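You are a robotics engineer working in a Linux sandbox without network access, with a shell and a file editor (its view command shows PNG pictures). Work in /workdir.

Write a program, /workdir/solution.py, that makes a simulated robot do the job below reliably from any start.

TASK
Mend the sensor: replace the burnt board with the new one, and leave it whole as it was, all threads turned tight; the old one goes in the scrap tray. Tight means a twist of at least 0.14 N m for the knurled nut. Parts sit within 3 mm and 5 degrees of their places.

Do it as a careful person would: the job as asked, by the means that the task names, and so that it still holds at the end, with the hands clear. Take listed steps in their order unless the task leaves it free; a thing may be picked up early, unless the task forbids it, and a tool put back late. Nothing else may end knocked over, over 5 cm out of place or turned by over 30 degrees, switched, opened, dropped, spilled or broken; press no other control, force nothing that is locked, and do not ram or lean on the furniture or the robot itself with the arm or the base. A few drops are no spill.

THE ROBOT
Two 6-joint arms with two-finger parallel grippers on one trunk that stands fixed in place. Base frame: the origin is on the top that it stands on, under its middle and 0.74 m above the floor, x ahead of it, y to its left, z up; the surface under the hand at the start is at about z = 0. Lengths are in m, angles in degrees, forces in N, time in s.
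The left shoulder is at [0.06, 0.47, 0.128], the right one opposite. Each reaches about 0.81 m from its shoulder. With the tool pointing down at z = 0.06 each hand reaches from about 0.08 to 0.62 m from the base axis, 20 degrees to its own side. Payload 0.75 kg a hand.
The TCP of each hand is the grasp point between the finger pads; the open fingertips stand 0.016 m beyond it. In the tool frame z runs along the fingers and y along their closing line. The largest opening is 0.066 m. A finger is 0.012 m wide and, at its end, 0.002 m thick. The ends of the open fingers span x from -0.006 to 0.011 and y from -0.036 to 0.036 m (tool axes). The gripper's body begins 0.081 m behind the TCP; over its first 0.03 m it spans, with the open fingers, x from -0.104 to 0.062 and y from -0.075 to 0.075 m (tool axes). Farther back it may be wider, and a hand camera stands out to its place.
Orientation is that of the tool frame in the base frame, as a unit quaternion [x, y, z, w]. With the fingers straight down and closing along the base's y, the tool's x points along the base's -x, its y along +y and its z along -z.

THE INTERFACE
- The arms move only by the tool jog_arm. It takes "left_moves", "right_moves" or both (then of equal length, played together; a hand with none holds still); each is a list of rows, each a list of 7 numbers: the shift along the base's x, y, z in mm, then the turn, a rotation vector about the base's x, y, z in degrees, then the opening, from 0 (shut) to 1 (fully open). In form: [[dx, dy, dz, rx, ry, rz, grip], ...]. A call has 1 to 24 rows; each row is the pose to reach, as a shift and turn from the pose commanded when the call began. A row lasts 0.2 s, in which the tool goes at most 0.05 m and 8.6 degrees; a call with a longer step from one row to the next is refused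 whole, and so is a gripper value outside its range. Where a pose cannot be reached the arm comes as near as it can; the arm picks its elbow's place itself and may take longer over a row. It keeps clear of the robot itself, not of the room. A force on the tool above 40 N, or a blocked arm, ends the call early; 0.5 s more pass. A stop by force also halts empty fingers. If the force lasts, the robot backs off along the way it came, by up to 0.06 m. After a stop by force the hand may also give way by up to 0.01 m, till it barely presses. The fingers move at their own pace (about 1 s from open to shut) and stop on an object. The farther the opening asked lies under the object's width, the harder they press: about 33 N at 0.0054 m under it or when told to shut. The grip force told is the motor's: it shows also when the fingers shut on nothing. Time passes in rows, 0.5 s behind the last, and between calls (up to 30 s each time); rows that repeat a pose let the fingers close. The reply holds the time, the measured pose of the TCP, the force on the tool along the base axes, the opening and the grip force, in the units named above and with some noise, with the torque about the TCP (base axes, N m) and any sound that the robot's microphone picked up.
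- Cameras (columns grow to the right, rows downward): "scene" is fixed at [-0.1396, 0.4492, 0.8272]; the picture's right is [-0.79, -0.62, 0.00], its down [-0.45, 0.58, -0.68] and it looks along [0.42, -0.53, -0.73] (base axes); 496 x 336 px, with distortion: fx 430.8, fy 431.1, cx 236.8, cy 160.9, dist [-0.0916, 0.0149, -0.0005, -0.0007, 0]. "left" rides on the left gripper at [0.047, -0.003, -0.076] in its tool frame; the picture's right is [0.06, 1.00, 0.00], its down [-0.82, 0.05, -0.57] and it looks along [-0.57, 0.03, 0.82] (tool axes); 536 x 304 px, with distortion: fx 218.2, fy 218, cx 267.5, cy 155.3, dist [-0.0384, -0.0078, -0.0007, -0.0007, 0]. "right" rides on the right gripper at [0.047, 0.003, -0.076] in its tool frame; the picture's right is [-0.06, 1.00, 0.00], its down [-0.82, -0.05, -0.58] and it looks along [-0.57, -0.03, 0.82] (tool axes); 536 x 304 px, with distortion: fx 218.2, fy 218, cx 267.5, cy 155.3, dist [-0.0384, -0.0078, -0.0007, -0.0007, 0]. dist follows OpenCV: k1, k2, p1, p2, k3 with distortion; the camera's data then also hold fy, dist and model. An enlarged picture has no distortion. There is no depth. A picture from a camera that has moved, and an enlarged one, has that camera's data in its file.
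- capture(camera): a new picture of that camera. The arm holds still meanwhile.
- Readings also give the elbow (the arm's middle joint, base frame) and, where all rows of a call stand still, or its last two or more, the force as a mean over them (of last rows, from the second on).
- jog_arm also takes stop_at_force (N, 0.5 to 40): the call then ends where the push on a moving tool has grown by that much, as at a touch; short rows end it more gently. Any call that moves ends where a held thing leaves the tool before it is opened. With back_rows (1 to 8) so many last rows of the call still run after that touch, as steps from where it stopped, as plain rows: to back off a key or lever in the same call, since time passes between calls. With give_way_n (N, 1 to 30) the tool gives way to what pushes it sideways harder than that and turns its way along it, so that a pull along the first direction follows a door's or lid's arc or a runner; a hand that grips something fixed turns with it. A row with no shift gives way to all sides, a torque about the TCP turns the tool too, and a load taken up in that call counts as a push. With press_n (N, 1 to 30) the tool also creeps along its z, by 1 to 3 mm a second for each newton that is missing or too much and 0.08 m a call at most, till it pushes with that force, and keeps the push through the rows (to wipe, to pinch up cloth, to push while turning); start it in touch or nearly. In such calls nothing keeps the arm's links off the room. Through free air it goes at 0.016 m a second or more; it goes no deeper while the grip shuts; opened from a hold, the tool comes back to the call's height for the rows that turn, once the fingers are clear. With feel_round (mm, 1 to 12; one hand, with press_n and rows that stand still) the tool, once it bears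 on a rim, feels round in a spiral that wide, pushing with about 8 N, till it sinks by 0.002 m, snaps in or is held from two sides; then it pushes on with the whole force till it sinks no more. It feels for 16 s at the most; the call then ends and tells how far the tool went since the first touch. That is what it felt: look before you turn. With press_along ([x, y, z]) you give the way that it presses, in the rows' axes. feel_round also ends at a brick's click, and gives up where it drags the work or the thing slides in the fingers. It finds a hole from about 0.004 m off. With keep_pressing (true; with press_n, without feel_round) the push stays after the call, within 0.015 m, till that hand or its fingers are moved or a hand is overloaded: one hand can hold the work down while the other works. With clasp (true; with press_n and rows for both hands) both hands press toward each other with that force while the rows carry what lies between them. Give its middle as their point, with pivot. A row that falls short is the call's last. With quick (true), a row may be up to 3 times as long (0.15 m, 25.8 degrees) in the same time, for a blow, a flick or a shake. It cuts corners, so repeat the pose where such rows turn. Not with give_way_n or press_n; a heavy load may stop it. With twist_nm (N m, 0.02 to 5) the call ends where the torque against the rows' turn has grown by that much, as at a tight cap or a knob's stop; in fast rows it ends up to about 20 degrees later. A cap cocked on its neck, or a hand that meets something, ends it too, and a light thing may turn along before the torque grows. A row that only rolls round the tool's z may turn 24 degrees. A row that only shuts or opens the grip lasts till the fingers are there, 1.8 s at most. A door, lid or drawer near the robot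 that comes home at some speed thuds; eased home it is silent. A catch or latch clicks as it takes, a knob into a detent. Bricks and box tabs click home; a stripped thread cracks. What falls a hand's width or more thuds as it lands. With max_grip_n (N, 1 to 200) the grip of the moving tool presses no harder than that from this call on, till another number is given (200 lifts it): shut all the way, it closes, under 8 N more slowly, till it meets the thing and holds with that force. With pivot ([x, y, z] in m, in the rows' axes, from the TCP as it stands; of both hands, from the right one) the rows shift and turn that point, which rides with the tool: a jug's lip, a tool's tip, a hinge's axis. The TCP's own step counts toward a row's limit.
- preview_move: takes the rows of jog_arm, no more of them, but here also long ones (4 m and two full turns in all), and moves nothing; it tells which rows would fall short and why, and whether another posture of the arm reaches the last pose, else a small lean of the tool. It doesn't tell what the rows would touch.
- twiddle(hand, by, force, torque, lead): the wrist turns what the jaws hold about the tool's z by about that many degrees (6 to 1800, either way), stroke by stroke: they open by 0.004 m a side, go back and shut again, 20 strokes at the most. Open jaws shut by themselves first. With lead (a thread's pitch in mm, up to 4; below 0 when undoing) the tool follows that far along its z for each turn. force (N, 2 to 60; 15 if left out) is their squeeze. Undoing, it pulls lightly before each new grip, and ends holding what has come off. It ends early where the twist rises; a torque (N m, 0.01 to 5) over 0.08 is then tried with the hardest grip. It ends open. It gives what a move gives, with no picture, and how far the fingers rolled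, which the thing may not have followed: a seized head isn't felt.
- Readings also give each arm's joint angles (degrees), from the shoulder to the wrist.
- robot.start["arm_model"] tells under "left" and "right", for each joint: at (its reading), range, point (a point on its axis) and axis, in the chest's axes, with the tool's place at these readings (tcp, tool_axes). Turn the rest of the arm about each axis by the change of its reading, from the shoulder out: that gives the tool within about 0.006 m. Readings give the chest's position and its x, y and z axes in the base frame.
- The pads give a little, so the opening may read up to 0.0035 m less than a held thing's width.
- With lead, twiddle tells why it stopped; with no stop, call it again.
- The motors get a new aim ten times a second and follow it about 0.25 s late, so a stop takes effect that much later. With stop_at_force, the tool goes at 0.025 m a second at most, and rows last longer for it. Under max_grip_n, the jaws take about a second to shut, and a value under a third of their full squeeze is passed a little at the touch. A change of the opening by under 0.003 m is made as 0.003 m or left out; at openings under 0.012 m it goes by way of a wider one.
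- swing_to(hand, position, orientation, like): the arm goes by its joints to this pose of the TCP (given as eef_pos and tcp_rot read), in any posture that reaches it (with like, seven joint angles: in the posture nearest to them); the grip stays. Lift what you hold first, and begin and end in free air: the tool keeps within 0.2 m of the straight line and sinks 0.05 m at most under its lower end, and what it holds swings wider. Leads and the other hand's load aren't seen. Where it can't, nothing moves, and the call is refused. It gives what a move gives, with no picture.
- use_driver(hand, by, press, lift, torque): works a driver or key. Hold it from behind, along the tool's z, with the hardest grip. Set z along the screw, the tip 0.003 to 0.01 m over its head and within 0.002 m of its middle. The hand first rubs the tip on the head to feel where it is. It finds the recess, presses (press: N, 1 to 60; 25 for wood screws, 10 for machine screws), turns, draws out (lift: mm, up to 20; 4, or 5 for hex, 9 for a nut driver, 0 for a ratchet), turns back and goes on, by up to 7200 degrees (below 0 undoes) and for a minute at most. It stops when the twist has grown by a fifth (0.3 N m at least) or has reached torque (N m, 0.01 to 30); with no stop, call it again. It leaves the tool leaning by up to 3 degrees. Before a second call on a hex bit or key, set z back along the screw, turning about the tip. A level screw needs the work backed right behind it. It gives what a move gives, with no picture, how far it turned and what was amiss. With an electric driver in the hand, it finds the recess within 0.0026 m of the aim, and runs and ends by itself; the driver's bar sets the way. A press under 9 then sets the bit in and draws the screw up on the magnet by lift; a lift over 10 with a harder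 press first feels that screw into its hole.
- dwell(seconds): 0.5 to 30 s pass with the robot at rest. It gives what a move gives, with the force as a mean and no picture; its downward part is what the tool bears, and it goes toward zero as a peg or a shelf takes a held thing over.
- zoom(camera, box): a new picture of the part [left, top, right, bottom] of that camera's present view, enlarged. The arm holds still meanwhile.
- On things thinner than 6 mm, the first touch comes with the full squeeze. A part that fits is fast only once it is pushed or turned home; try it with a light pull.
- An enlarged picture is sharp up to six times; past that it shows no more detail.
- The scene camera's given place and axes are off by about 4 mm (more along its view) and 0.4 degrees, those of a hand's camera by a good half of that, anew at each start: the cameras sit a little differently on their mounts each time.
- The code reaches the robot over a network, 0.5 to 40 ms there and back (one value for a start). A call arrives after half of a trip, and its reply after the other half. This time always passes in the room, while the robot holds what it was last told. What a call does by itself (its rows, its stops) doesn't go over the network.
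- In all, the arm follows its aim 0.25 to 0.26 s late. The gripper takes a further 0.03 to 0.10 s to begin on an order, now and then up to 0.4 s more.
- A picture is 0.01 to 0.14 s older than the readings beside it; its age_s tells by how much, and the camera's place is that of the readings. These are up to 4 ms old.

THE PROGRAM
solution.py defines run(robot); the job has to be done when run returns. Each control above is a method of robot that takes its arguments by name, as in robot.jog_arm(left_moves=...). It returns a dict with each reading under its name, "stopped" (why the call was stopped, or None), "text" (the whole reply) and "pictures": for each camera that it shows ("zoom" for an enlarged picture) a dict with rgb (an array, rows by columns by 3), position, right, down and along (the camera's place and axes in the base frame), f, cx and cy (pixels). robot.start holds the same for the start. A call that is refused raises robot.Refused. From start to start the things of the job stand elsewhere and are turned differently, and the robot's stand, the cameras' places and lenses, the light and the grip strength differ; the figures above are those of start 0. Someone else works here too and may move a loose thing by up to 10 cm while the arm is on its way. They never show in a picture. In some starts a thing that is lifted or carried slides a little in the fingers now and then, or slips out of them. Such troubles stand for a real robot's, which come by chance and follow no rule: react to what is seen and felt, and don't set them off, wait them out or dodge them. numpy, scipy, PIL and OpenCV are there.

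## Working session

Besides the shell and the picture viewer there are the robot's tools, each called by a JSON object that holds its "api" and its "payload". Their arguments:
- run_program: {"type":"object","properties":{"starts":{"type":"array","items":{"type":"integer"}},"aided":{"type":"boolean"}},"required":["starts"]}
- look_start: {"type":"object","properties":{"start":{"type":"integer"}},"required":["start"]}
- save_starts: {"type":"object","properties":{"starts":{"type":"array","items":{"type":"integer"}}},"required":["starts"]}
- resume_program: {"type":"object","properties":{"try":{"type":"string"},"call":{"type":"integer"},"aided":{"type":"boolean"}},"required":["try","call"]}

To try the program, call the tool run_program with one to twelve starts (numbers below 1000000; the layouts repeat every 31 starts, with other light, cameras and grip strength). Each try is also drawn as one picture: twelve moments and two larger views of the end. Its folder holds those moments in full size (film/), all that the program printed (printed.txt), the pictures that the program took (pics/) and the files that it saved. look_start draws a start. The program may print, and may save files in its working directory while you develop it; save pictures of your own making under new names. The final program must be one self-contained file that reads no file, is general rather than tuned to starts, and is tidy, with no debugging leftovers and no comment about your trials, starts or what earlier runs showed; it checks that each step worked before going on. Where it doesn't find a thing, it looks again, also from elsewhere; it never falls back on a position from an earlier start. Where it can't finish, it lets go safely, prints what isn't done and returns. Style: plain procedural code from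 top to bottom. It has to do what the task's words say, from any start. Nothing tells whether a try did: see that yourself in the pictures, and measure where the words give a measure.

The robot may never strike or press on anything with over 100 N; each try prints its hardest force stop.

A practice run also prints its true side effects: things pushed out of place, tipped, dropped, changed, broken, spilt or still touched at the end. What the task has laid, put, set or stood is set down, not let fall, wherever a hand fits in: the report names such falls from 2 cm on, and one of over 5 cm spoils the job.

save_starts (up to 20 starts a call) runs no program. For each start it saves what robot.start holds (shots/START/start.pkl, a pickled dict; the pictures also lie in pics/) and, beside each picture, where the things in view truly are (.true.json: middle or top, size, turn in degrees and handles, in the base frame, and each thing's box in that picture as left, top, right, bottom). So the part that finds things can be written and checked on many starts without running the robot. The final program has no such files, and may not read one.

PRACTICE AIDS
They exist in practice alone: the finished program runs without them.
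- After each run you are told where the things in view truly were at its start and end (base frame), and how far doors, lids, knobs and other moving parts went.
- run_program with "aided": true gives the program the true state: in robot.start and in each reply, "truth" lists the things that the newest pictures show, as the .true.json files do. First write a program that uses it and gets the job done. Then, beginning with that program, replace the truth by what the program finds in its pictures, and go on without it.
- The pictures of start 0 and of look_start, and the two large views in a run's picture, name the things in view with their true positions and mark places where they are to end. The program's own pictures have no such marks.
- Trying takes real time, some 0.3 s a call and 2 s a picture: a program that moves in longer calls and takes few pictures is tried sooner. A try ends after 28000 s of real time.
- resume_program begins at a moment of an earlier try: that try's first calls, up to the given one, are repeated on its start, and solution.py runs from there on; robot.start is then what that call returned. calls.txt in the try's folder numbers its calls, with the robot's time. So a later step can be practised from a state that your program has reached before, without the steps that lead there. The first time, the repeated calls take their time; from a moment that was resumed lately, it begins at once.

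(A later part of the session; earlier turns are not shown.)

{"api": "run_program", "payload": {"starts": [626,930,932,933,935,937,939,942,946,949,954,957], "aided": true}}

```text
start 626: the program ran to its end; ended at 1153 s after 984 calls; force stops 0; side effects: none; picture: runs/042_start626/film.png
truly, at the start (base frame, m): sensor base middle [0.159, -0.037, 0.041], turned -143.0 degrees; board middle [0.304, 0.295, 0.008], turned -92.0 degrees; lamp frame middle [0.159, -0.037, 0.036], turned -143.0 degrees; acrylic window middle [0.159, -0.037, 0.047], turned -143.0 degrees; gel carrier middle [0.159, -0.037, 0.06], turned -143.0 degrees; sensor bezel middle [0.159, -0.037, 0.063], turned -143.0 degrees; knurled nut middle [0.189, -0.014, 0.073], turned -143.0 degrees; knurled nut middle [0.128, -0.06, 0.073], turned -143.0 degrees; burnt board middle [0.159, -0.037, 0.028], turned -143.0 degrees; scrap top [0.334, -0.193, 0.004], turned -60.0 degrees; touch sensor leaflet middle [0.547, 0.061, 0.133], turned -92.0 degrees; scrap tray middle [0.334, -0.193, 0.013], turned -60.0 degrees
truly, at the end (base frame, m): sensor base middle [0.159, -0.039, 0.041], turned -143.0 degrees; board middle [0.159, -0.038, 0.027], turned -143.0 degrees; lamp frame middle [0.159, -0.038, 0.036], turned -143.0 degrees; acrylic window middle [0.16, -0.039, 0.047], turned -143.0 degrees; gel carrier middle [0.159, -0.038, 0.06], turned -143.0 degrees; sensor bezel middle [0.159, -0.039, 0.063], turned -143.0 degrees; knurled nut middle [0.189, -0.016, 0.073], turned 134.0 degrees; knurled nut middle [0.129, -0.061, 0.073], turned 123.0 degrees; burnt board middle [0.332, -0.191, 0.012], turned -59.0 degrees; scrap top [0.334, -0.193, 0.004], turned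 -60.0 degrees; backdrop cloth middle [0.324, 0.508, 0.02], its own corners [[0.223, 0.583, 0.005], [0.269, 0.487, 0.001], [0.374, 0.417, 0.001], [0.364, 0.628, 0.001]], 28% lying open; scrap tray middle [0.334, -0.193, 0.013], turned -60.0 degrees
Trying again: the gel carrier slipped from the fingers
The sensor is mended, both nuts are tight and the burnt board is in the scrap tray.

start 930: the program ran to its end; ended at 1147 s after 990 calls; force stops 0; side effects: none; picture: runs/042_start930/film.png
truly, at the start (base frame, m): sensor base middle [0.186, 0.066, 0.041], turned -121.0 degrees; board middle [0.331, 0.262, 0.008], turned -96.0 degrees; lamp frame middle [0.186, 0.066, 0.036], turned -121.0 degrees; acrylic window middle [0.186, 0.066, 0.047], turned -121.0 degrees; gel carrier middle [0.186, 0.066, 0.06], turned -121.0 degrees; sensor bezel middle [0.186, 0.066, 0.063], turned -121.0 degrees; knurled nut middle [0.205, 0.098, 0.073], turned -121.0 degrees; knurled nut middle [0.166, 0.033, 0.073], turned -121.0 degrees; burnt board middle [0.186, 0.066, 0.028], turned -121.0 degrees; scrap top [0.312, -0.247, 0.004], turned -110.0 degrees; touch sensor leaflet middle [0.534, 0.088, 0.133], turned -81.0 degrees; scrap tray middle [0.312, -0.247, 0.013], turned -110.0 degrees; backdrop cloth middle [0.324, 0.508, 0.02], its own corners [[0.223, 0.583, 0.005], [0.269, 0.487, 0.001], [0.374, 0.417, 0.001], [0.364, 0.628, 0.001]], 28% lying open
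truly, at the end (base frame, m): sensor base middle [0.184, 0.067, 0.041], turned -122.0 degrees; board middle [0.184, 0.067, 0.027], turned -122.0 degrees; lamp frame middle [0.184, 0.066, 0.036], turned -122.0 degrees; acrylic window middle [0.184, 0.066, 0.047], turned -122.0 degrees; gel carrier middle [0.184, 0.067, 0.06], turned -122.0 degrees; sensor bezel middle [0.184, 0.068, 0.063], turned -122.0 degrees; knurled nut middle [0.204, 0.1, 0.073], turned 138.0 degrees; knurled nut middle [0.164, 0.035, 0.073], turned 142.0 degrees; burnt board middle [0.312, -0.246, 0.012], turned 70.0 degrees; scrap top [0.312, -0.247, 0.004], turned -110.0 degrees; backdrop cloth middle [0.324, 0.508, 0.02], its own corners [[0.223, 0.583, 0.005], [0.269, 0.487, 0.001], [0.374, 0.417, 0.001], [0.364, 0.628, 0.001]], 28% lying open; scrap tray middle [0.312, -0.247, 0.013], turned -110.0 degrees
Trying again: the gel carrier slipped from the fingers
The sensor is mended, both nuts are tight and the burnt board is in the scrap tray.

start 932: the program ran to its end; ended at 1109 s after 961 calls; force stops 0; side effects: none; picture: runs/042_start932/film.png
truly, at the start (base frame, m): sensor base middle [0.144, -0.151, 0.041], turned -133.0 degrees; board middle [0.311, 0.21, 0.008], turned -89.0 degrees; lamp frame middle [0.144, -0.151, 0.036], turned -133.0 degrees; acrylic window middle [0.144, -0.151, 0.047], turned -133.0 degrees; gel carrier middle [0.144, -0.151, 0.06], turned -133.0 degrees; sensor bezel middle [0.144, -0.151, 0.063], turned -133.0 degrees; knurled nut middle [0.171, -0.123, 0.073], turned -133.0 degrees; knurled nut middle [0.118, -0.179, 0.073], turned -133.0 degrees; burnt board middle [0.144, -0.151, 0.028], turned -133.0 degrees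; scrap top [0.334, -0.361, 0.004], turned -120.0 degrees; backdrop cloth middle [0.324, 0.408, 0.02], its own corners [[0.223, 0.483, 0.005], [0.269, 0.387, 0.001], [0.374, 0.317, 0.001], [0.364, 0.528, 0.001]], 28% lying open; scrap tray middle [0.334, -0.361, 0.013], turned -120.0 degrees
truly, at the end (base frame, m): sensor base middle [0.144, -0.152, 0.041], turned -133.0 degrees; board middle [0.144, -0.151, 0.027], turned -133.0 degrees; lamp frame middle [0.144, -0.151, 0.036], turned -133.0 degrees; acrylic window middle [0.144, -0.151, 0.047], turned -133.0 degrees; gel carrier middle [0.144, -0.151, 0.06], turned -133.0 degrees; sensor bezel middle [0.144, -0.15, 0.063], turned -133.0 degrees; knurled nut middle [0.169, -0.124, 0.073], turned 143.0 degrees; knurled nut middle [0.118, -0.179, 0.073], turned 122.0 degrees; burnt board middle [0.335, -0.36, 0.012], turned -120.0 degrees; scrap top [0.334, -0.361, 0.004], turned -120.0 degrees; backdrop cloth middle [0.324, 0.408, 0.02], its own corners [[0.223, 0.483, 0.005], [0.269, 0.387, 0.001], [0.374, 0.317, 0.001], [0.364, 0.528, 0.001]], 28% lying open; scrap tray middle [0.334, -0.361, 0.013], turned -120.0 degrees
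The sensor is mended, both nuts are tight and the burnt board is in the scrap tray.

start 933: the program ran to its end; ended at 1189 s after 985 calls; force stops 0; side effects: none; picture: runs/042_start933/film.png
truly, at the start (base frame, m): sensor base middle [0.222, 0.017, 0.041], turned -112.0 degrees; board middle [0.328, 0.316, 0.008], turned -89.0 degrees; lamp frame middle [0.222, 0.017, 0.036], turned -112.0 degrees; acrylic window middle [0.222, 0.017, 0.047], turned -112.0 degrees; gel carrier middle [0.222, 0.017, 0.06], turned -112.0 degrees; sensor bezel middle [0.222, 0.017, 0.063], turned -112.0 degrees; knurled nut middle [0.236, 0.053, 0.073], turned -112.0 degrees; knurled nut middle [0.208, -0.018, 0.073], turned -112.0 degrees; burnt board middle [0.222, 0.017, 0.028], turned -112.0 degrees; scrap top [0.32, -0.238, 0.004], turned -67.0 degrees; scrap tray middle [0.32, -0.238, 0.013], turned -67.0 degrees; touch sensor leaflet middle [0.531, 0.128, 0.133], turned -83.0 degrees; backdrop cloth middle [0.324, 0.508, 0.02], its own corners [[0.223, 0.583, 0.005], [0.269, 0.487, 0.001], [0.374, 0.417, 0.001], [0.364, 0.628, 0.001]], 28% lying open
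truly, at the end (base frame, m): sensor base middle [0.219, 0.018, 0.041], turned -114.0 degrees; board middle [0.22, 0.019, 0.027], turned -114.0 degrees; lamp frame middle [0.219, 0.019, 0.036], turned -114.0 degrees; acrylic window middle [0.219, 0.019, 0.047], turned -114.0 degrees; gel carrier middle [0.219, 0.019, 0.06], turned -114.0 degrees; sensor bezel middle [0.219, 0.019, 0.063], turned -114.0 degrees; knurled nut middle [0.235, 0.053, 0.073], turned 138.0 degrees; knurled nut middle [0.204, -0.016, 0.073], turned 141.0 degrees; burnt board middle [0.319, -0.238, 0.012], turned -67.0 degrees; scrap top [0.32, -0.238, 0.004], turned -67.0 degrees; backdrop cloth middle [0.324, 0.508, 0.02], its own corners [[0.223, 0.583, 0.005], [0.269, 0.487, 0.001], [0.374, 0.417, 0.001], [0.364, 0.628, 0.001]], 28% lying open; scrap tray middle [0.32, -0.238, 0.013], turned -67.0 degrees
The sensor is mended, both nuts are tight and the burnt board is in the scrap tray.

start 935: the program ran to its end; ended at 1092 s after 942 calls; force stops 0; side effects: none; picture: runs/042_start935/film.png
truly, at the start (base frame, m): sensor base middle [0.143, -0.044, 0.041], turned -115.0 degrees; board middle [0.302, 0.282, 0.008], turned -96.0 degrees; lamp frame middle [0.143, -0.044, 0.036], turned -115.0 degrees; acrylic window middle [0.143, -0.044, 0.047], turned -115.0 degrees; gel carrier middle [0.143, -0.044, 0.06], turned -115.0 degrees; sensor bezel middle [0.143, -0.044, 0.063], turned -115.0 degrees; knurled nut middle [0.159, -0.009, 0.073], turned -115.0 degrees; knurled nut middle [0.126, -0.078, 0.073], turned -115.0 degrees; burnt board middle [0.143, -0.044, 0.028], turned -115.0 degrees; scrap top [0.304, -0.238, 0.004], turned -106.0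 degrees; backdrop cloth middle [0.324, 0.508, 0.02], its own corners [[0.223, 0.583, 0.005], [0.269, 0.487, 0.001], [0.374, 0.417, 0.001], [0.364, 0.628, 0.001]], 28% lying open; scrap tray middle [0.304, -0.238, 0.013], turned -106.0 degrees
truly, at the end (base frame, m): sensor base middle [0.142, -0.044, 0.041], turned -115.0 degrees; board middle [0.142, -0.045, 0.027], turned -115.0 degrees; lamp frame middle [0.142, -0.043, 0.036], turned -115.0 degrees; acrylic window middle [0.142, -0.043, 0.047], turned -114.0 degrees; gel carrier middle [0.142, -0.044, 0.06], turned -114.0 degrees; sensor bezel middle [0.142, -0.043, 0.063], turned -115.0 degrees; knurled nut middle [0.158, -0.009, 0.073], turned -169.0 degrees; knurled nut middle [0.126, -0.079, 0.073], turned 173.0 degrees; burnt board middle [0.305, -0.237, 0.012], turned -107.0 degrees; scrap top [0.304, -0.238, 0.004], turned -106.0 degrees; backdrop cloth middle [0.324, 0.508, 0.02], its own corners [[0.223, 0.583, 0.005], [0.269, 0.487, 0.001], [0.374, 0.417, 0.001], [0.364, 0.628, 0.001]], 28% lying open; scrap tray middle [0.304, -0.238, 0.013], turned -106.0 degrees
The sensor is mended, both nuts are tight and the burnt board is in the scrap tray.

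start 937: the program ran to its end; ended at 471 s after 371 calls; force stops 11, the hardest at 60 N; side effects: gs gel is still touched; gs nut1 is still touched; picture: runs/042_start937/film.png
truly, at the start (base frame, m): sensor base middle [0.329, 0.032, 0.041], turned -89.0 degrees; board middle [0.318, 0.279, 0.008], turned -88.0 degrees; lamp frame middle [0.329, 0.032, 0.036], turned -89.0 degrees; acrylic window middle [0.329, 0.032, 0.047], turned -89.0 degrees; gel carrier middle [0.329, 0.032, 0.06], turned -89.0 degrees; sensor bezel middle [0.329, 0.032, 0.063], turned -89.0 degrees; knurled nut middle [0.329, 0.07, 0.073], turned -89.0 degrees; knurled nut middle [0.33, -0.006, 0.073], turned -89.0 degrees; burnt board middle [0.329, 0.032, 0.028], turned -89.0 degrees; scrap top [0.286, -0.228, 0.004], turned -104.0 degrees; scrap tray middle [0.286, -0.228, 0.013], turned -104.0 degrees; touch sensor leaflet middle [0.557, 0.004, 0.133], turned -76.0 degrees
truly, at the end (base frame, m): sensor base middle [0.297, 0.091, 0.063], turned 121.0 degrees; board middle [0.318, 0.279, 0.008], turned -88.0 degrees; lamp frame middle [0.297, 0.092, 0.059], turned 122.0 degrees; acrylic window middle [0.299, 0.088, 0.068], turned 121.0 degrees; gel carrier middle [0.303, 0.082, 0.08], turned 121.0 degrees; sensor bezel middle [0.303, 0.081, 0.082], turned 122.0 degrees; knurled nut middle [0.353, 0.133, 0.007], turned -63.0 degrees; knurled nut middle [0.29, 0.103, 0.115], turned -41.0 degrees; burnt board middle [0.295, 0.096, 0.051], turned 122.0 degrees; scrap top [0.286, -0.228, 0.004], turned -104.0 degrees; touch sensor leaflet middle [0.557, 0.004, 0.133], turned -76.0 degrees; scrap tray middle [0.286, -0.228, 0.013], turned -104.0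 degrees; backdrop cloth middle [0.324, 0.458, 0.02], its own corners [[0.223, 0.533, 0.005], [0.269, 0.437, 0.001], [0.374, 0.367, 0.001], [0.364, 0.578, 0.001]], 28% lying open
Trying again: the far nut met something where it was to be set down
Trying again: the left arm was stopped on its way
Trying again: the far nut slipped from the fingers
Trying again: the left arm was stopped on its way
Trying again: the left arm was stopped on its way
Trying again: the left arm was stopped on its way
Trying again: the left arm was stopped on its way
Stopped: too many mishaps with the far nut. Not done: the new board is not on the sensor; the near nut is not on the sensor; the far nut is not on the sensor; the burnt board is not in the scrap tray.
In clearing the hands: the left arm was stopped on its way
In clearing the hands: the left arm was stopped on its way
In clearing the hands: the left arm was stopped on its way

start 939: the program ran to its end; ended at 1116 s after 911 calls; force stops 0; side effects: none; picture: runs/042_start939/film.png
truly, at the start (base frame, m): sensor base middle [0.143, 0.142, 0.041], turned -139.0 degrees; board middle [0.29, 0.269, 0.008], turned -106.0 degrees; lamp frame middle [0.143, 0.142, 0.036], turned -139.0 degrees; acrylic window middle [0.143, 0.142, 0.047], turned -139.0 degrees; gel carrier middle [0.143, 0.142, 0.06], turned -139.0 degrees; sensor bezel middle [0.143, 0.142, 0.063], turned -139.0 degrees; knurled nut middle [0.171, 0.167, 0.073], turned -139.0 degrees; knurled nut middle [0.114, 0.117, 0.073], turned -139.0 degrees; burnt board middle [0.143, 0.142, 0.028], turned -139.0 degrees; scrap top [0.333, -0.124, 0.004], turned -83.0 degrees; backdrop cloth middle [0.324, 0.508, 0.02], its own corners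 [[0.223, 0.583, 0.005], [0.269, 0.487, 0.001], [0.374, 0.417, 0.001], [0.364, 0.628, 0.001]], 28% lying open; scrap tray middle [0.333, -0.124, 0.013], turned -83.0 degrees
truly, at the end (base frame, m): sensor base middle [0.141, 0.143, 0.041], turned -140.0 degrees; board middle [0.141, 0.142, 0.027], turned -140.0 degrees; lamp frame middle [0.141, 0.142, 0.036], turned -140.0 degrees; acrylic window middle [0.142, 0.143, 0.047], turned -140.0 degrees; gel carrier middle [0.141, 0.144, 0.06], turned -140.0 degrees; sensor bezel middle [0.141, 0.143, 0.063], turned -140.0 degrees; knurled nut middle [0.17, 0.168, 0.073], turned 108.0 degrees; knurled nut middle [0.112, 0.119, 0.073], turned 92.0 degrees; burnt board middle [0.333, -0.124, 0.012], turned -83.0 degrees; scrap top [0.333, -0.124, 0.004], turned -83.0 degrees; backdrop cloth middle [0.324, 0.508, 0.02], its own corners [[0.223, 0.583, 0.005], [0.269, 0.487, 0.001], [0.374, 0.417, 0.001], [0.364, 0.628, 0.001]], 28% lying open
The sensor is mended, both nuts are tight and the burnt board is in the scrap tray.

start 942: the program ran to its end; ended at 1089 s after 925 calls; force stops 0; side effects: none; picture: runs/042_start942/film.png
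truly, at the start (base frame, m): sensor base middle [0.157, 0.077, 0.041], turned -126.0 degrees; board middle [0.32, 0.244, 0.008], turned -105.0 degrees; acrylic window middle [0.157, 0.077, 0.047], turned -126.0 degrees; gel carrier middle [0.157, 0.077, 0.06], turned -126.0 degrees; sensor bezel middle [0.157, 0.077, 0.063], turned -126.0 degrees; knurled nut middle [0.179, 0.108, 0.073], turned -126.0 degrees; knurled nut middle [0.134, 0.046, 0.073], turned -126.0 degrees; burnt board middle [0.157, 0.077, 0.028], turned -126.0 degrees; scrap top [0.301, -0.188, 0.004], turned -129.0 degrees; touch sensor leaflet middle [0.54, 0.126, 0.133], turned -89.0 degrees; scrap tray middle [0.301, -0.188, 0.013], turned -129.0 degrees; backdrop cloth middle [0.324, 0.458, 0.02], its own corners [[0.223, 0.533, 0.005], [0.269, 0.437, 0.001], [0.374, 0.367, 0.001], [0.364, 0.578, 0.001]], 28% lying open
truly, at the end (base frame, m): sensor base middle [0.155, 0.078, 0.041], turned -127.0 degrees; board middle [0.154, 0.078, 0.027], turned -127.0 degrees; lamp frame middle [0.154, 0.078, 0.036], turned -127.0 degrees; acrylic window middle [0.155, 0.077, 0.047], turned -127.0 degrees; gel carrier middle [0.155, 0.078, 0.06], turned -127.0 degrees; sensor bezel middle [0.155, 0.078, 0.063], turned -127.0 degrees; knurled nut middle [0.178, 0.108, 0.073], turned 125.0 degrees; knurled nut middle [0.132, 0.048, 0.073], turned 141.0 degrees; burnt board middle [0.302, -0.188, 0.012], turned -129.0 degrees; scrap top [0.301, -0.188, 0.004], turned -129.0 degrees; backdrop cloth middle [0.324, 0.458, 0.02], its own corners [[0.223, 0.533, 0.005], [0.269, 0.437, 0.001], [0.374, 0.367, 0.001], [0.364, 0.578, 0.001]], 28% lying open; scrap tray middle [0.301, -0.188, 0.013], turned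 -129.0 degrees
The sensor is mended, both nuts are tight and the burnt board is in the scrap tray.

start 946: the program ran to its end; ended at 1074 s after 905 calls; force stops 0; side effects: none; picture: runs/042_start946/film.png
truly, at the start (base frame, m): sensor base middle [0.11, 0.196, 0.041], turned -137.0 degrees; board middle [0.294, 0.298, 0.008], turned -90.0 degrees; lamp frame middle [0.11, 0.196, 0.036], turned -137.0 degrees; acrylic window middle [0.11, 0.196, 0.047], turned -137.0 degrees; gel carrier middle [0.11, 0.196, 0.06], turned -137.0 degrees; sensor bezel middle [0.11, 0.196, 0.063], turned -137.0 degrees; knurled nut middle [0.138, 0.222, 0.073], turned -137.0 degrees; knurled nut middle [0.083, 0.17, 0.073], turned -137.0 degrees; burnt board middle [0.11, 0.196, 0.028], turned -137.0 degrees; scrap top [0.268, -0.2, 0.004], turned -60.0 degrees; backdrop cloth middle [0.324, 0.508, 0.02], its own corners [[0.223, 0.583, 0.005], [0.269, 0.487, 0.001], [0.374, 0.417, 0.001], [0.364, 0.628, 0.001]], 28% lying open; touch sensor leaflet middle [0.554, 0.133, 0.133], turned -92.0 degrees; scrap tray middle [0.268, -0.2, 0.013], turned -60.0 degrees
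truly, at the end (base frame, m): sensor base middle [0.109, 0.198, 0.041], turned -140.0 degrees; board middle [0.109, 0.197, 0.027], turned -140.0 degrees; lamp frame middle [0.109, 0.197, 0.036], turned -140.0 degrees; acrylic window middle [0.108, 0.197, 0.047], turned -140.0 degrees; gel carrier middle [0.108, 0.197, 0.06], turned -140.0 degrees; sensor bezel middle [0.108, 0.198, 0.063], turned -140.0 degrees; knurled nut middle [0.137, 0.223, 0.073], turned 74.0 degrees; knurled nut middle [0.08, 0.173, 0.073], turned 107.0 degrees; burnt board middle [0.266, -0.199, 0.012], turned -60.0 degrees; scrap top [0.268, -0.2, 0.004], turned -60.0 degrees; backdrop cloth middle [0.324, 0.508, 0.02], its own corners [[0.223, 0.583, 0.005], [0.269, 0.487, 0.001], [0.374, 0.417, 0.001], [0.364, 0.628, 0.001]], 28% lying open; scrap tray middle [0.268, -0.2, 0.013], turned -60.0 degrees
The sensor is mended, both nuts are tight and the burnt board is in the scrap tray.

start 949: the program ran to its end; ended at 1137 s after 944 calls; force stops 0; side effects: none; picture: runs/042_start949/film.png
truly, at the start (base frame, m): sensor base middle [0.154, 0.129, 0.041], turned -127.0 degrees; board middle [0.327, 0.257, 0.008], turned -106.0 degrees; lamp frame middle [0.154, 0.129, 0.036], turned -127.0 degrees; acrylic window middle [0.154, 0.129, 0.047], turned -127.0 degrees; gel carrier middle [0.154, 0.129, 0.06], turned -127.0 degrees; sensor bezel middle [0.154, 0.129, 0.063], turned -127.0 degrees; knurled nut middle [0.176, 0.159, 0.073], turned -127.0 degrees; knurled nut middle [0.131, 0.098, 0.073], turned -127.0 degrees; burnt board middle [0.154, 0.129, 0.028], turned -127.0 degrees; scrap top [0.289, -0.174, 0.004], turned -90.0 degrees; backdrop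 cloth middle [0.324, 0.508, 0.02], its own corners [[0.223, 0.583, 0.005], [0.269, 0.487, 0.001], [0.374, 0.417, 0.001], [0.364, 0.628, 0.001]], 28% lying open; scrap tray middle [0.289, -0.174, 0.013], turned -90.0 degrees; touch sensor leaflet middle [0.541, 0.151, 0.133], turned -87.0 degrees
truly, at the end (base frame, m): sensor base middle [0.152, 0.13, 0.041], turned -128.0 degrees; board middle [0.152, 0.129, 0.027], turned -128.0 degrees; lamp frame middle [0.153, 0.13, 0.036], turned -128.0 degrees; acrylic window middle [0.153, 0.129, 0.047], turned -128.0 degrees; gel carrier middle [0.152, 0.129, 0.06], turned -128.0 degrees; sensor bezel middle [0.153, 0.13, 0.063], turned -128.0 degrees; knurled nut middle [0.176, 0.16, 0.073], turned 122.0 degrees; knurled nut middle [0.129, 0.1, 0.073], turned 121.0 degrees; burnt board middle [0.289, -0.171, 0.012], turned -90.0 degrees; scrap top [0.289, -0.173, 0.004], turned -90.0 degrees; backdrop cloth middle [0.324, 0.508, 0.02], its own corners [[0.223, 0.583, 0.005], [0.269, 0.487, 0.001], [0.374, 0.417, 0.001], [0.364, 0.628, 0.001]], 28% lying open; scrap tray middle [0.289, -0.173, 0.013], turned -90.0 degrees
The sensor is mended, both nuts are tight and the burnt board is in the scrap tray.

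start 954: the program ran to its end; ended at 1092 s after 904 calls; force stops 0; side effects: none; picture: runs/042_start954/film.png
truly, at the start (base frame, m): sensor base middle [0.16, 0.079, 0.041], turned -118.0 degrees; board middle [0.287, 0.242, 0.008], turned -98.0 degrees; lamp frame middle [0.16, 0.079, 0.036], turned -118.0 degrees; acrylic window middle [0.16, 0.079, 0.047], turned -118.0 degrees; gel carrier middle [0.16, 0.079, 0.06], turned -118.0 degrees; sensor bezel middle [0.16, 0.079, 0.063], turned -118.0 degrees; knurled nut middle [0.178, 0.113, 0.073], turned -118.0 degrees; knurled nut middle [0.142, 0.046, 0.073], turned -118.0 degrees; burnt board middle [0.16, 0.079, 0.028], turned -118.0 degrees; scrap top [0.319, -0.107, 0.004], turned -81.0 degrees; scrap tray middle [0.319, -0.107, 0.013], turned -81.0 degrees; touch sensor leaflet middle [0.552, 0.149, 0.133], turned -88.0 degrees; backdrop cloth middle [0.324, 0.508, 0.02], its own corners [[0.223, 0.583, 0.005], [0.269, 0.487, 0.001], [0.374, 0.417, 0.001], [0.364, 0.628, 0.001]], 28% lying open
truly, at the end (base frame, m): sensor base middle [0.158, 0.08, 0.041], turned -120.0 degrees; board middle [0.158, 0.08, 0.027], turned -119.0 degrees; lamp frame middle [0.158, 0.08, 0.036], turned -120.0 degrees; acrylic window middle [0.157, 0.08, 0.047], turned -120.0 degrees; gel carrier middle [0.157, 0.08, 0.06], turned -120.0 degrees; sensor bezel middle [0.158, 0.08, 0.063], turned -120.0 degrees; knurled nut middle [0.177, 0.113, 0.073], turned 144.0 degrees; knurled nut middle [0.139, 0.047, 0.073], turned 138.0 degrees; burnt board middle [0.319, -0.107, 0.012], turned -81.0 degrees; scrap top [0.319, -0.107, 0.004], turned -81.0 degrees; backdrop cloth middle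 [0.324, 0.508, 0.02], its own corners [[0.223, 0.583, 0.005], [0.269, 0.487, 0.001], [0.374, 0.417, 0.001], [0.364, 0.628, 0.001]], 28% lying open
The sensor is mended, both nuts are tight and the burnt board is in the scrap tray.

start 957: the program ran to its end; ended at 1176 s after 1049 calls; force stops 0; side effects: none; picture: runs/042_start957/film.png
truly, at the start (base frame, m): sensor base middle [0.221, -0.011, 0.041], turned -111.0 degrees; board middle [0.314, 0.306, 0.008], turned -86.0 degrees; lamp frame middle [0.221, -0.011, 0.036], turned -111.0 degrees; acrylic window middle [0.221, -0.011, 0.047], turned -111.0 degrees; gel carrier middle [0.221, -0.011, 0.06], turned -111.0 degrees; sensor bezel middle [0.221, -0.011, 0.063], turned -111.0 degrees; knurled nut middle [0.235, 0.025, 0.073], turned -111.0 degrees; knurled nut middle [0.207, -0.046, 0.073], turned -111.0 degrees; burnt board middle [0.221, -0.011, 0.028], turned -111.0 degrees; scrap top [0.309, -0.195, 0.004], turned -68.0 degrees; scrap tray middle [0.309, -0.195, 0.013], turned -68.0 degrees; touch sensor leaflet middle [0.525, -0.021, 0.133], turned -87.0 degrees
truly, at the end (base frame, m): sensor base middle [0.221, -0.012, 0.041], turned -111.0 degrees; board middle [0.221, -0.011, 0.027], turned -111.0 degrees; lamp frame middle [0.221, -0.011, 0.036], turned -111.0 degrees; acrylic window middle [0.222, -0.012, 0.047], turned -111.0 degrees; gel carrier middle [0.221, -0.012, 0.06], turned -112.0 degrees; sensor bezel middle [0.221, -0.012, 0.063], turned -111.0 degrees; knurled nut middle [0.235, 0.023, 0.073], turned 160.0 degrees; knurled nut middle [0.207, -0.047, 0.073], turned 167.0 degrees; burnt board middle [0.305, -0.195, 0.012], turned -68.0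 degrees; scrap top [0.305, -0.197, 0.004], turned -68.0 degrees; backdrop cloth middle [0.324, 0.508, 0.02], its own corners [[0.223, 0.583, 0.005], [0.269, 0.487, 0.001], [0.374, 0.417, 0.001], [0.364, 0.628, 0.001]], 28% lying open; scrap tray middle [0.305, -0.197, 0.013], turned -68.0 degrees
Trying again: the new board does not go onto the studs
The sensor is mended, both nuts are tight and the burnt board is in the scrap tray.
```

```bash
cd /workdir && ls && cat runs/042_start937/log.txt | head -150
```

```text
__pycache__
a1.py
a10.py
a11.py
a12.py
a13.py
a14.py
a15.py
a2.py
a3.py
a4.py
a5.py
a6.py
a7.py
a8.py
a9.py
dev.py
e1.py
e2.py
e3.py
e4.py
e5.py
e6.py
e7.py
e8.py
e9.py
exp1.py
exp2.py
exp3.py
exp4.py
exp5.py
exp6.py
explib.py
kin.py
lib.py
log.py
m.png
mk.sh
mkx.sh
mont.py
old
pics
replay.py
rr.py
runs
shots
solution.py
src
start0
t1.py
t10.py
t11.py
t12.py
t13.py
t14.py
t15.py
t16.py
t17.py
t18.py
t19.py
t2.py
t20.py
t21.py
t22.py
t23.py
t24.py
t25.py
t26.py
t27.py
t28.py
t29.py
t3.py
t30.py
t31.py
t4.py
t5.py
t6.py
t7.py
t8.py
t9.py
tmp
tr.pkl
v1.py
v10.py
v11.py
v12.py
v13.py
v14.py
v2.py
v3.py
v4.py
v5.py
v6.py
v7.py
v8.py
v9.py
vis0.py
vis1.py
[0 0] STEP 0 get_bearings sensor
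[5 12]  mount True
[16 25]  mount True
[23 30]    cand [('0.56', '(322.8 30.5)')]
[23 30]    cand [('0.37', '(325.1 29.3)')]
[23 30]    cand [('0.47', '(325.6 10.5)')]
[23 30]    cand [('0.47', '(307.0 472.7)'), ('0.36', '(347.0 466.7)'), ('0.33', '(345.0 441.4)')]
[23 30]    cand [('0.77', '(324.1 277.1)'), ('0.36', '(324.3 459.9)'), ('0.34', '(424.7 472.4)'), ('0.33', '(293.5 414.7)')]
[23 30]    cand [('0.81', '(324.6 276.8)'), ('0.41', '(349.6 473.8)'), ('0.39', '(321.0 477.4)'), ('0.38', '(292.3 421.6)')]
[23 30]    cand [('0.63', '(297.9 226.9)'), ('0.47', '(298.9 243.5)')]
[23 30]    cand [('0.68', '(302.4 225.0)'), ('0.54', '(303.8 239.7)')]
[23 30]    cand [('0.81', '(264.9 -215.4)')]
[23 30]    cand [('0.59', '(268.5 -217.7)')]
[23 30]    cand [('0.89', '(289.5 -252.0)')]
[23 30]    cand [('0.84', '(292.5 -255.4)')]
[23 30]    cand [('0.73', '(291.7 -252.2)')]
[26 48]   go z132 (-7.4 2.0 -1.1 0.6 0.6 -0.1) F(-4.2 6.9 -2.9) Tz0.06 w66.0 
[27 48]    rec 0.83 n747 (1.3 -4.9 -0.9 0.3 -0.0 -0.5) tilt 0.3
[27 48]  located left sensor (327.9 31.7 -0.9 87.8) [(329, 32, 0, -89.0, 0)] {'near nut': 67.0, 'far nut': 67.0} 7
[29 49]    rec 0.82 n742 (0.8 -0.5 -0.3 0.2 0.3 -0.1) tilt 0.4
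[31 50]    rec 0.83 n750 (2.0 1.8 1.4 0.0 -0.7 0.2) tilt 0.7
[33 53]    rec 0.82 n683 (0.6 -1.0 -1.2 -0.6 -0.0 -0.0) tilt 0.6
[35 57]    rec 0.81 n684 (-2.1 2.7 -0.9 0.8 1.2 0.1) tilt 1.4
[37 59]    rec 0.85 n696 (-0.2 -3.8 4.3 -0.2 -0.0 -0.2) tilt 0.2
[39 61]    rec 0.82 n740 (-0.5 0.6 0.1 -0.1 0.6 -0.1) tilt 0.6
[39 61]  learned left sensor (0.0 -0.5 0.6 -0.0 -0.6 2.7) (329.1 31.9 0.0) [(329, 32, 0, -89.0, 0)]
[52 74] STEP 1 advance near nut table
[54 82]   go z132 (-12.2 19.1 -10.3 -0.3 0.3 0.3) F(6.8 -9.7 1.5) Tz0.00 w66.0 
[55 82]    rec 0.82 n729 (0.8 0.2 0.4 0.1 -0.2 -0.1) tilt 0.2
[57 84]    rec 0.82 n740 (-0.8 -0.7 -0.0 -0.1 0.2 -0.0) tilt 0.2
[57 84]  located left sensor (329.6 32.0 0.4 90.5) [(329, 32, 0, -89.0, 0)] {'near nut': 67.0, 'far nut': 67.0} 7
[58 84]  spot near nut (330.0 150.0 130.2)
[61 87]    rec 0.76 n504 (1.1 -0.1 0.5 -0.7 -0.1 -0.3) tilt 0.7
[61 87]    rec 0.88 n95 (0.1 -0.1 0.1 0.0 -0.0 -0.0) tilt 0.7
[61 87]  watch near nut True 67.1 (328.7 32.8 0.9 90.2) [(329, 32, 0, -89.0, 0)] [67, 67]
[61 87]   down (328.6 70.8 91.5) open 32
[64 90]   settle True (-0.3 0.1 3.9 0.1 -0.1 -0.1)
[65 91]   go z75 (-1.0 1.0 3.1 0.0 -0.2 -0.2) F(0.5 -0.5 2.2) Tz-0.01 w31.9 
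[66 92]   settle True (-1.0 0.1 -0.2 0.0 -0.1 0.2)
[68 93]    rec 0.75 n478 (0.0 -0.8 0.0 -0.6 -0.1 0.3) tilt 0.6
[68 93]    rec 0.84 n94 (0.1 -0.1 0.0 0.0 -0.0 -0.0) tilt 0.6
[68 93]  watch near nut True 67.1 (328.6 32.7 1.0 90.5) [(329, 32, 0, -89.0, 0)] [67, 67]
[68 93]   settle True (-0.5 0.4 -0.4 0.1 -0.2 0.3)
[69 94]   shut near nut (328.0 71.2 91.3) F(2.8 -2.7 0.4) Tz0.01 w18.6 
[71 99]   roll 330 wr165 sl0.3 (328.3 71.7 92.1) F(-2.7 5.0 0.7) Tz0.00 w18.6 
[77 107]    rec 0.76 n484 (0.3 -1.1 -0.0 -0.6 -0.1 0.2) tilt 0.6
[77 107]    rec 0.93 n94 (0.1 -0.1 -0.0 0.0 -0.0 -0.0) tilt 0.6
[77 107]  watch near nut True 68.0 (328.8 32.8 1.1 90.7) [(329, 32, 0, -89.0, 0)] [68, 67]
[82 111]   settle True (0.7 -0.2 0.2 0.2 0.0 0.0)
[83 112]   shut near nut (329.1 70.6 92.3) F(-0.2 0.1 2.5) Tz-0.02 w18.6 
[85 117]   roll 330 wr165 sl0.2 (328.7 70.5 93.1) F(3.0 -3.6 7.6) Tz0.01 w18.6 
[91 125]    rec 0.77 n465 (0.2 -0.9 -0.3 -0.6 -0.1 -0.0) tilt 0.6
[91 125]    rec 0.99 n94 (0.1 -0.1 -0.0 0.0 -0.0 -0.0) tilt 0.6
[91 125]  watch near nut True 68.9 (328.9 32.8 0.9 90.7) [(329, 32, 0, -89.0, 0)] [69, 67]
[94 127]   settle True (-0.7 0.1 -0.6 0.3 0.2 -0.3)
[95 129]   shut near nut (327.6 71.6 91.0) F(1.5 -1.0 5.6) Tz0.03 w17.7 
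[98 130]    rec 0.77 n469 (0.0 -0.7 0.2 -0.5 -0.1 0.1) tilt 0.5
[98 130]    rec 0.98 n92 (0.1 -0.1 0.0 0.0 -0.0 -0.0) tilt 0.5
[98 130]  watch near nut True 68.9 (329.0 32.7 1.1 90.7) [(329, 32, 0, -89.0, 0)] [69, 67]
[99 132]   settle True (-0.3 0.1 -0.6 0.3 0.1 0.0)
[100 133]   shut near nut (329.1 70.7 92.4) F(1.0 -1.4 0.0) Tz0.02 w17.4 
[102 137]   roll 330 wr165 sl0.5 (328.9 70.7 92.7) F(-3.7 3.0 6.3) Tz-0.02 w17.4 
[108 145]    rec 0.77 n477 (0.3 -0.7 -0.3 -0.5 -0.1 -0.0) tilt 0.5
[108 145]    rec 0.96 n93 (0.1 -0.1 -0.0 0.0 -0.0 -0.0) tilt 0.5
[108 145]  watch near nut True 69.7 (329.0 32.8 0.9 90.7) [(329, 32, 0, -89.0, 0)] [70, 67]
[110 147]   settle True (0.1 -0.7 0.1 0.3 -0.3 0.2)
[111 148]   shut near nut (329.3 70.4 93.3) F(-1.1 1.0 -1.0) Tz0.01 w18.3 
[113 153]   roll 330 wr165 sl0.2 (329.3 69.2 93.8) F(-1.7 1.5 3.4) Tz-0.01 w17.7 
[119 160]    rec 0.75 n491 (0.1 -0.9 -0.1 -0.6 -0.1 -0.0) tilt 0.7
[119 160]    rec 0.94 n93 (0.1 -0.1 -0.1 0.0 -0.0 -0.0) tilt 0.6
[119 160]  watch near nut True 70.6 (329.0 32.8 0.9 90.6) [(329, 32, 0, -89.0, 0)] [70, 67]
[120 161]   settle True (0.1 0.2 0.3 -0.0 -0.1 0.1)
[121 162]   shut near nut (328.7 70.9 93.3) F(-0.3 0.4 6.4) Tz-0.01 w18.9 
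[123 167]   roll 330 wr165 sl0.3 (328.8 70.9 94.0) F(-3.9 5.9 3.4) Tz-0.04 w18.6 
[129 175]    rec 0.75 n495 (0.3 -0.7 -0.1 -0.5 -0.1 0.1) tilt 0.5
[129 175]    rec 0.88 n92 (0.1 -0.1 -0.0 0.0 -0.0 -0.0) tilt 0.5
[129 175]  watch near nut True 71.5 (329.0 33.0 0.8 90.8) [(329, 32, 0, -89.0, 0)] [71, 67]
[130 176]   settle True (0.4 -0.2 -0.2 0.5 -0.1 -0.0)
[131 177]   shut near nut (327.8 71.5 91.7) F(-2.9 4.4 1.6) Tz0.02 w18.6 
[133 182]   roll 330 wr164 sl0.8 (328.5 71.8 92.6) F(-2.1 3.2 2.8) Tz-0.01 w18.3 
[139 190]    rec 0.75 n489 (0.1 -0.6 0.1 -0.6 -0.1 -0.0) tilt 0.6
[139 190]    rec 0.91 n94 (0.1 -0.1 -0.0 0.0 -0.0 -0.0) tilt 0.6
[139 190]  watch near nut True 72.4 (328.8 32.9 1.0 90.7) [(329, 32, 0, -89.0, 0)] [72, 67]
[140 191]   settle True (-0.4 0.3 -0.2 -0.1 -0.4 -0.3)
[141 192]   shut near nut (328.5 71.4 93.3) F(0.2 1.6 6.5) Tz0.02 w17.7 
[143 197]   roll 330 wr164 sl0.8 (329.0 71.6 93.8) F(-2.7 3.9 2.1) Tz-0.01 w17.4 
[145 199]   go z87 (0.3 -0.7 -1.5 0.2 0.2 -0.1) F(-1.0 -0.1 -5.7) Tz0.03 w17.4 
[146 199]    rec 0.90 n229 (0.6 -0.7 -0.5 -0.4 -0.5 -0.2) tilt 0.6
[147 201]   go z100 (1.5 -2.6 0.3 -0.1 -0.1 -0.1) F(1.5 -1.6 -3.9) Tz-0.01 w17.4 
[147 201]  pulled True
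[151 209]    rec 0.70 n61 (-0.7 -0.1 -1.0 0.1 0.8 -0.0) tilt 1.7
[151 209]   grasp True (-0.7 -0.1 -20.8 0.1 0.8 -0.0) [(329, 149, 41, -116.0, 1), (330, -6, 67, -89.0, 0)] [(329, 32, 0, -89.0, 0)]
[153 212]   go z3 (-0.7 1.0 1.3 -0.0 -0.1 0.0) F(-1.3 1.4 8.6) Tz0.04 w17.4 
[158 217]    rec 0.89 n96 (-0.6 0.6 0.8) yaw 130 tipped 0
[158 217]  located left near nut (328.8 151.6 0.8 130.2) [(329, 151, 0, -116.0, 0), (330, -6, 67, -89.0, 0)]  6
[158 217] STEP 2 advance far nut table
[160 220]    rec 0.83 n702 (-1.3 -0.3 0.4 0.1 0.5 -0.2) tilt 0.5
[162 221]    rec 0.84 n699 (0.4 -0.3 -0.5 -0.1 0.2 0.2) tilt 0.2
[162 221]  located left sensor (329.5 32.7 -0.1 90.7) [(329, 32, 0, -89.0, 0)] {'far nut': 67.0} 6
[163 221]  spot far nut (230.0 100.0 114.7)
[168 226]    rec 0.86 n416 (1.2 1.8 -0.2 1.4 -0.4 -0.6) tilt 1.5
[168 226]    rec 0.91 n94 (-0.2 0.1 1.2 0.0 -0.0 -0.0) tilt 1.5
[168 226]  watch far nut True 68.2 (329.8 33.3 -0.6 90.1) [(329, 32, 0, -89.0, 0)] [0, 67]
[168 226]   down (329.8 -4.7 90.5) open 32
[169 226]   go z96 (1.3 2.9 -10.8 1.7 0.0 0.3) F(8.8 -15.1 1.0) Tz0.01 w31.9 
[170 227]   settle True (0.9 -0.8 -3.0 0.5 0.1 0.1)
[171 229]   go z74 (-2.2 1.9 -2.0 0.5 0.3 0.2) F(8.1 -13.8 -0.7) Tz0.00 w31.9 
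[176 232]   settle True (-0.8 0.3 1.0 -0.3 -0.3 -0.1)
[178 233]    rec 0.86 n392 (0.5 1.7 0.5 1.2 -0.5 0.6) tilt 1.3
[178 233]    rec 0.86 n94 (-0.1 0.0 0.2 -0.0 -0.0 -0.0) tilt 1.3
[178 233]  watch far nut True 68.4 (329.8 33.1 -0.5 90.7) [(329, 32, 0, -89.0, 0)] [0, 67]
[186 239]   settle False (-0.2 0.1 2.8 -0.7 -0.8 0.1)
[187 240]   shut far nut (329.9 -4.7 92.1) F(-4.9 6.8 0.4) Tz-0.01 w18.9 
[189 245]   roll 330 wr165 sl0.0 (329.9 -4.5 92.4) F(1.9 -1.7 7.5) Tz-0.01 w18.9 
[195 253]    rec 0.88 n385 (0.6 2.2 0.5 1.3 -0.6 -0.0) tilt 1.4
[195 253]    rec 0.98 n93 (-0.1 0.0 0.0 -0.0 -0.0 -0.0) tilt 1.4
[195 253]  watch far nut True 69.3 (329.4 32.9 -0.4 90.6) [(329, 32, 0, -89.0, 0)] [0, 68]
[196 254]   settle True (-0.1 0.2 1.1 0.2 0.1 0.1)
[197 255]   shut far nut (329.7 -4.9 91.0) F(-4.7 8.3 1.5) Tz0.05 w18.3 
[199 260]   roll 330 wr164 sl0.5 (329.9 -4.7 91.7) F(-3.1 4.1 7.3) Tz-0.02 w18.3 
[205 268]    rec 0.89 n371 (0.9 1.8 -0.2 1.2 -0.6 0.0) tilt 1.3
[205 268]    rec 1.07 n92 (-0.1 0.0 0.0 0.0 -0.0 -0.0) tilt 1.4
[205 268]  watch far nut True 70.3 (329.3 33.0 -0.9 90.7) [(329, 32, 0, -89.0, 0)] [0, 69]
[209 271]   settle True (-0.1 0.2 0.7 0.2 0.0 0.4)
[210 272]   shut far nut (330.1 -5.0 92.2) F(5.2 -9.1 0.4) Tz0.04 w17.7 
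[212 277]   roll 330 wr165 sl0.3 (330.2 -5.0 92.7) F(1.1 -2.2 8.6) Tz-0.02 w17.4 
[218 285]    rec 0.90 n378 (0.8 1.4 1.0 1.2 -0.5 -0.1) tilt 1.3
[218 285]    rec 1.08 n92 (-0.1 0.1 -0.0 0.0 -0.0 -0.0) tilt 1.3
[218 285]  watch far nut True 71.1 (329.6 33.1 -0.3 90.6) [(329, 32, 0, -89.0, 0)] [0, 70]
[224 290]   settle True (0.3 -0.3 0.3 0.2 -0.1 0.0)
[225 291]   shut far nut (330.8 -5.9 93.4) F(-1.7 2.5 -1.0) Tz0.00 w18.6 
[228 293]    rec 0.89 n377 (1.0 1.8 -0.1 1.0 -0.6 -0.0) tilt 1.1
[228 293]    rec 1.03 n92 (-0.0 -0.1 0.2 0.0 -0.0 -0.0) tilt 1.2
[228 293]  watch far nut True 71.3 (329.1 33.1 -0.8 90.6) [(329, 32, 0, -89.0, 0)] [0, 70]
[228 293]   settle True (0.6 -0.0 -0.6 0.3 -0.2 0.1)
[229 294]   shut far nut (329.6 -4.9 91.3) F(-4.8 5.9 1.5) Tz-0.01 w18.6 
[231 299]   roll 330 wr164 sl0.8 (329.9 -4.7 91.7) F(-0.9 3.1 7.1) Tz-0.01 w18.6 
[237 306]    rec 0.88 n386 (1.0 1.2 -0.3 1.0 -0.6 -0.0) tilt 1.2
[237 306]    rec 0.96 n93 (-0.0 -0.0 0.1 0.0 -0.0 -0.0) tilt 1.2
[237 306]  watch far nut True 72.3 (329.4 33.2 -1.6 90.6) [(329, 32, 0, -89.0, 0)] [0, 70]
[239 308]   settle True (-0.0 -0.6 0.8 0.2 0.1 -0.2)
[240 309]   shut far nut (330.3 -5.5 93.8) F(-1.6 4.0 -2.4) Tz-0.01 w18.6 
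[242 314]   roll 330 wr164 sl0.6 (330.2 -5.4 94.2) F(-6.0 9.9 4.7) Tz-0.01 w18.6 
[244 316]   go z87 (-0.2 1.0 -7.5 0.3 0.1 0.1) F(-4.1 9.1 -13.6) Tz0.00 w18.6 
[245 318]   go z90 (-0.3 2.3 -4.2 0.6 0.4 0.1) F(-9.6 17.3 -13.8) Tz-0.04 w18.6 
[246 318]    rec 0.76 n256 (0.8 0.2 5.1 -0.1 1.4 -1.5) tilt 1.4
[247 319]   go z78 (-3.5 -3.7 0.8 -0.4 -0.3 -0.5) F(6.7 -13.7 4.9) Tz0.00 w18.6 
[248 320]  pulled False
[253 327]    rec 0.86 n382 (-3.5 3.9 1.1 1.3 -0.4 -2.2) tilt 1.3
[253 327]    rec 0.91 n93 (-0.0 0.0 0.0 0.0 -0.0 0.0) tilt 1.3
```

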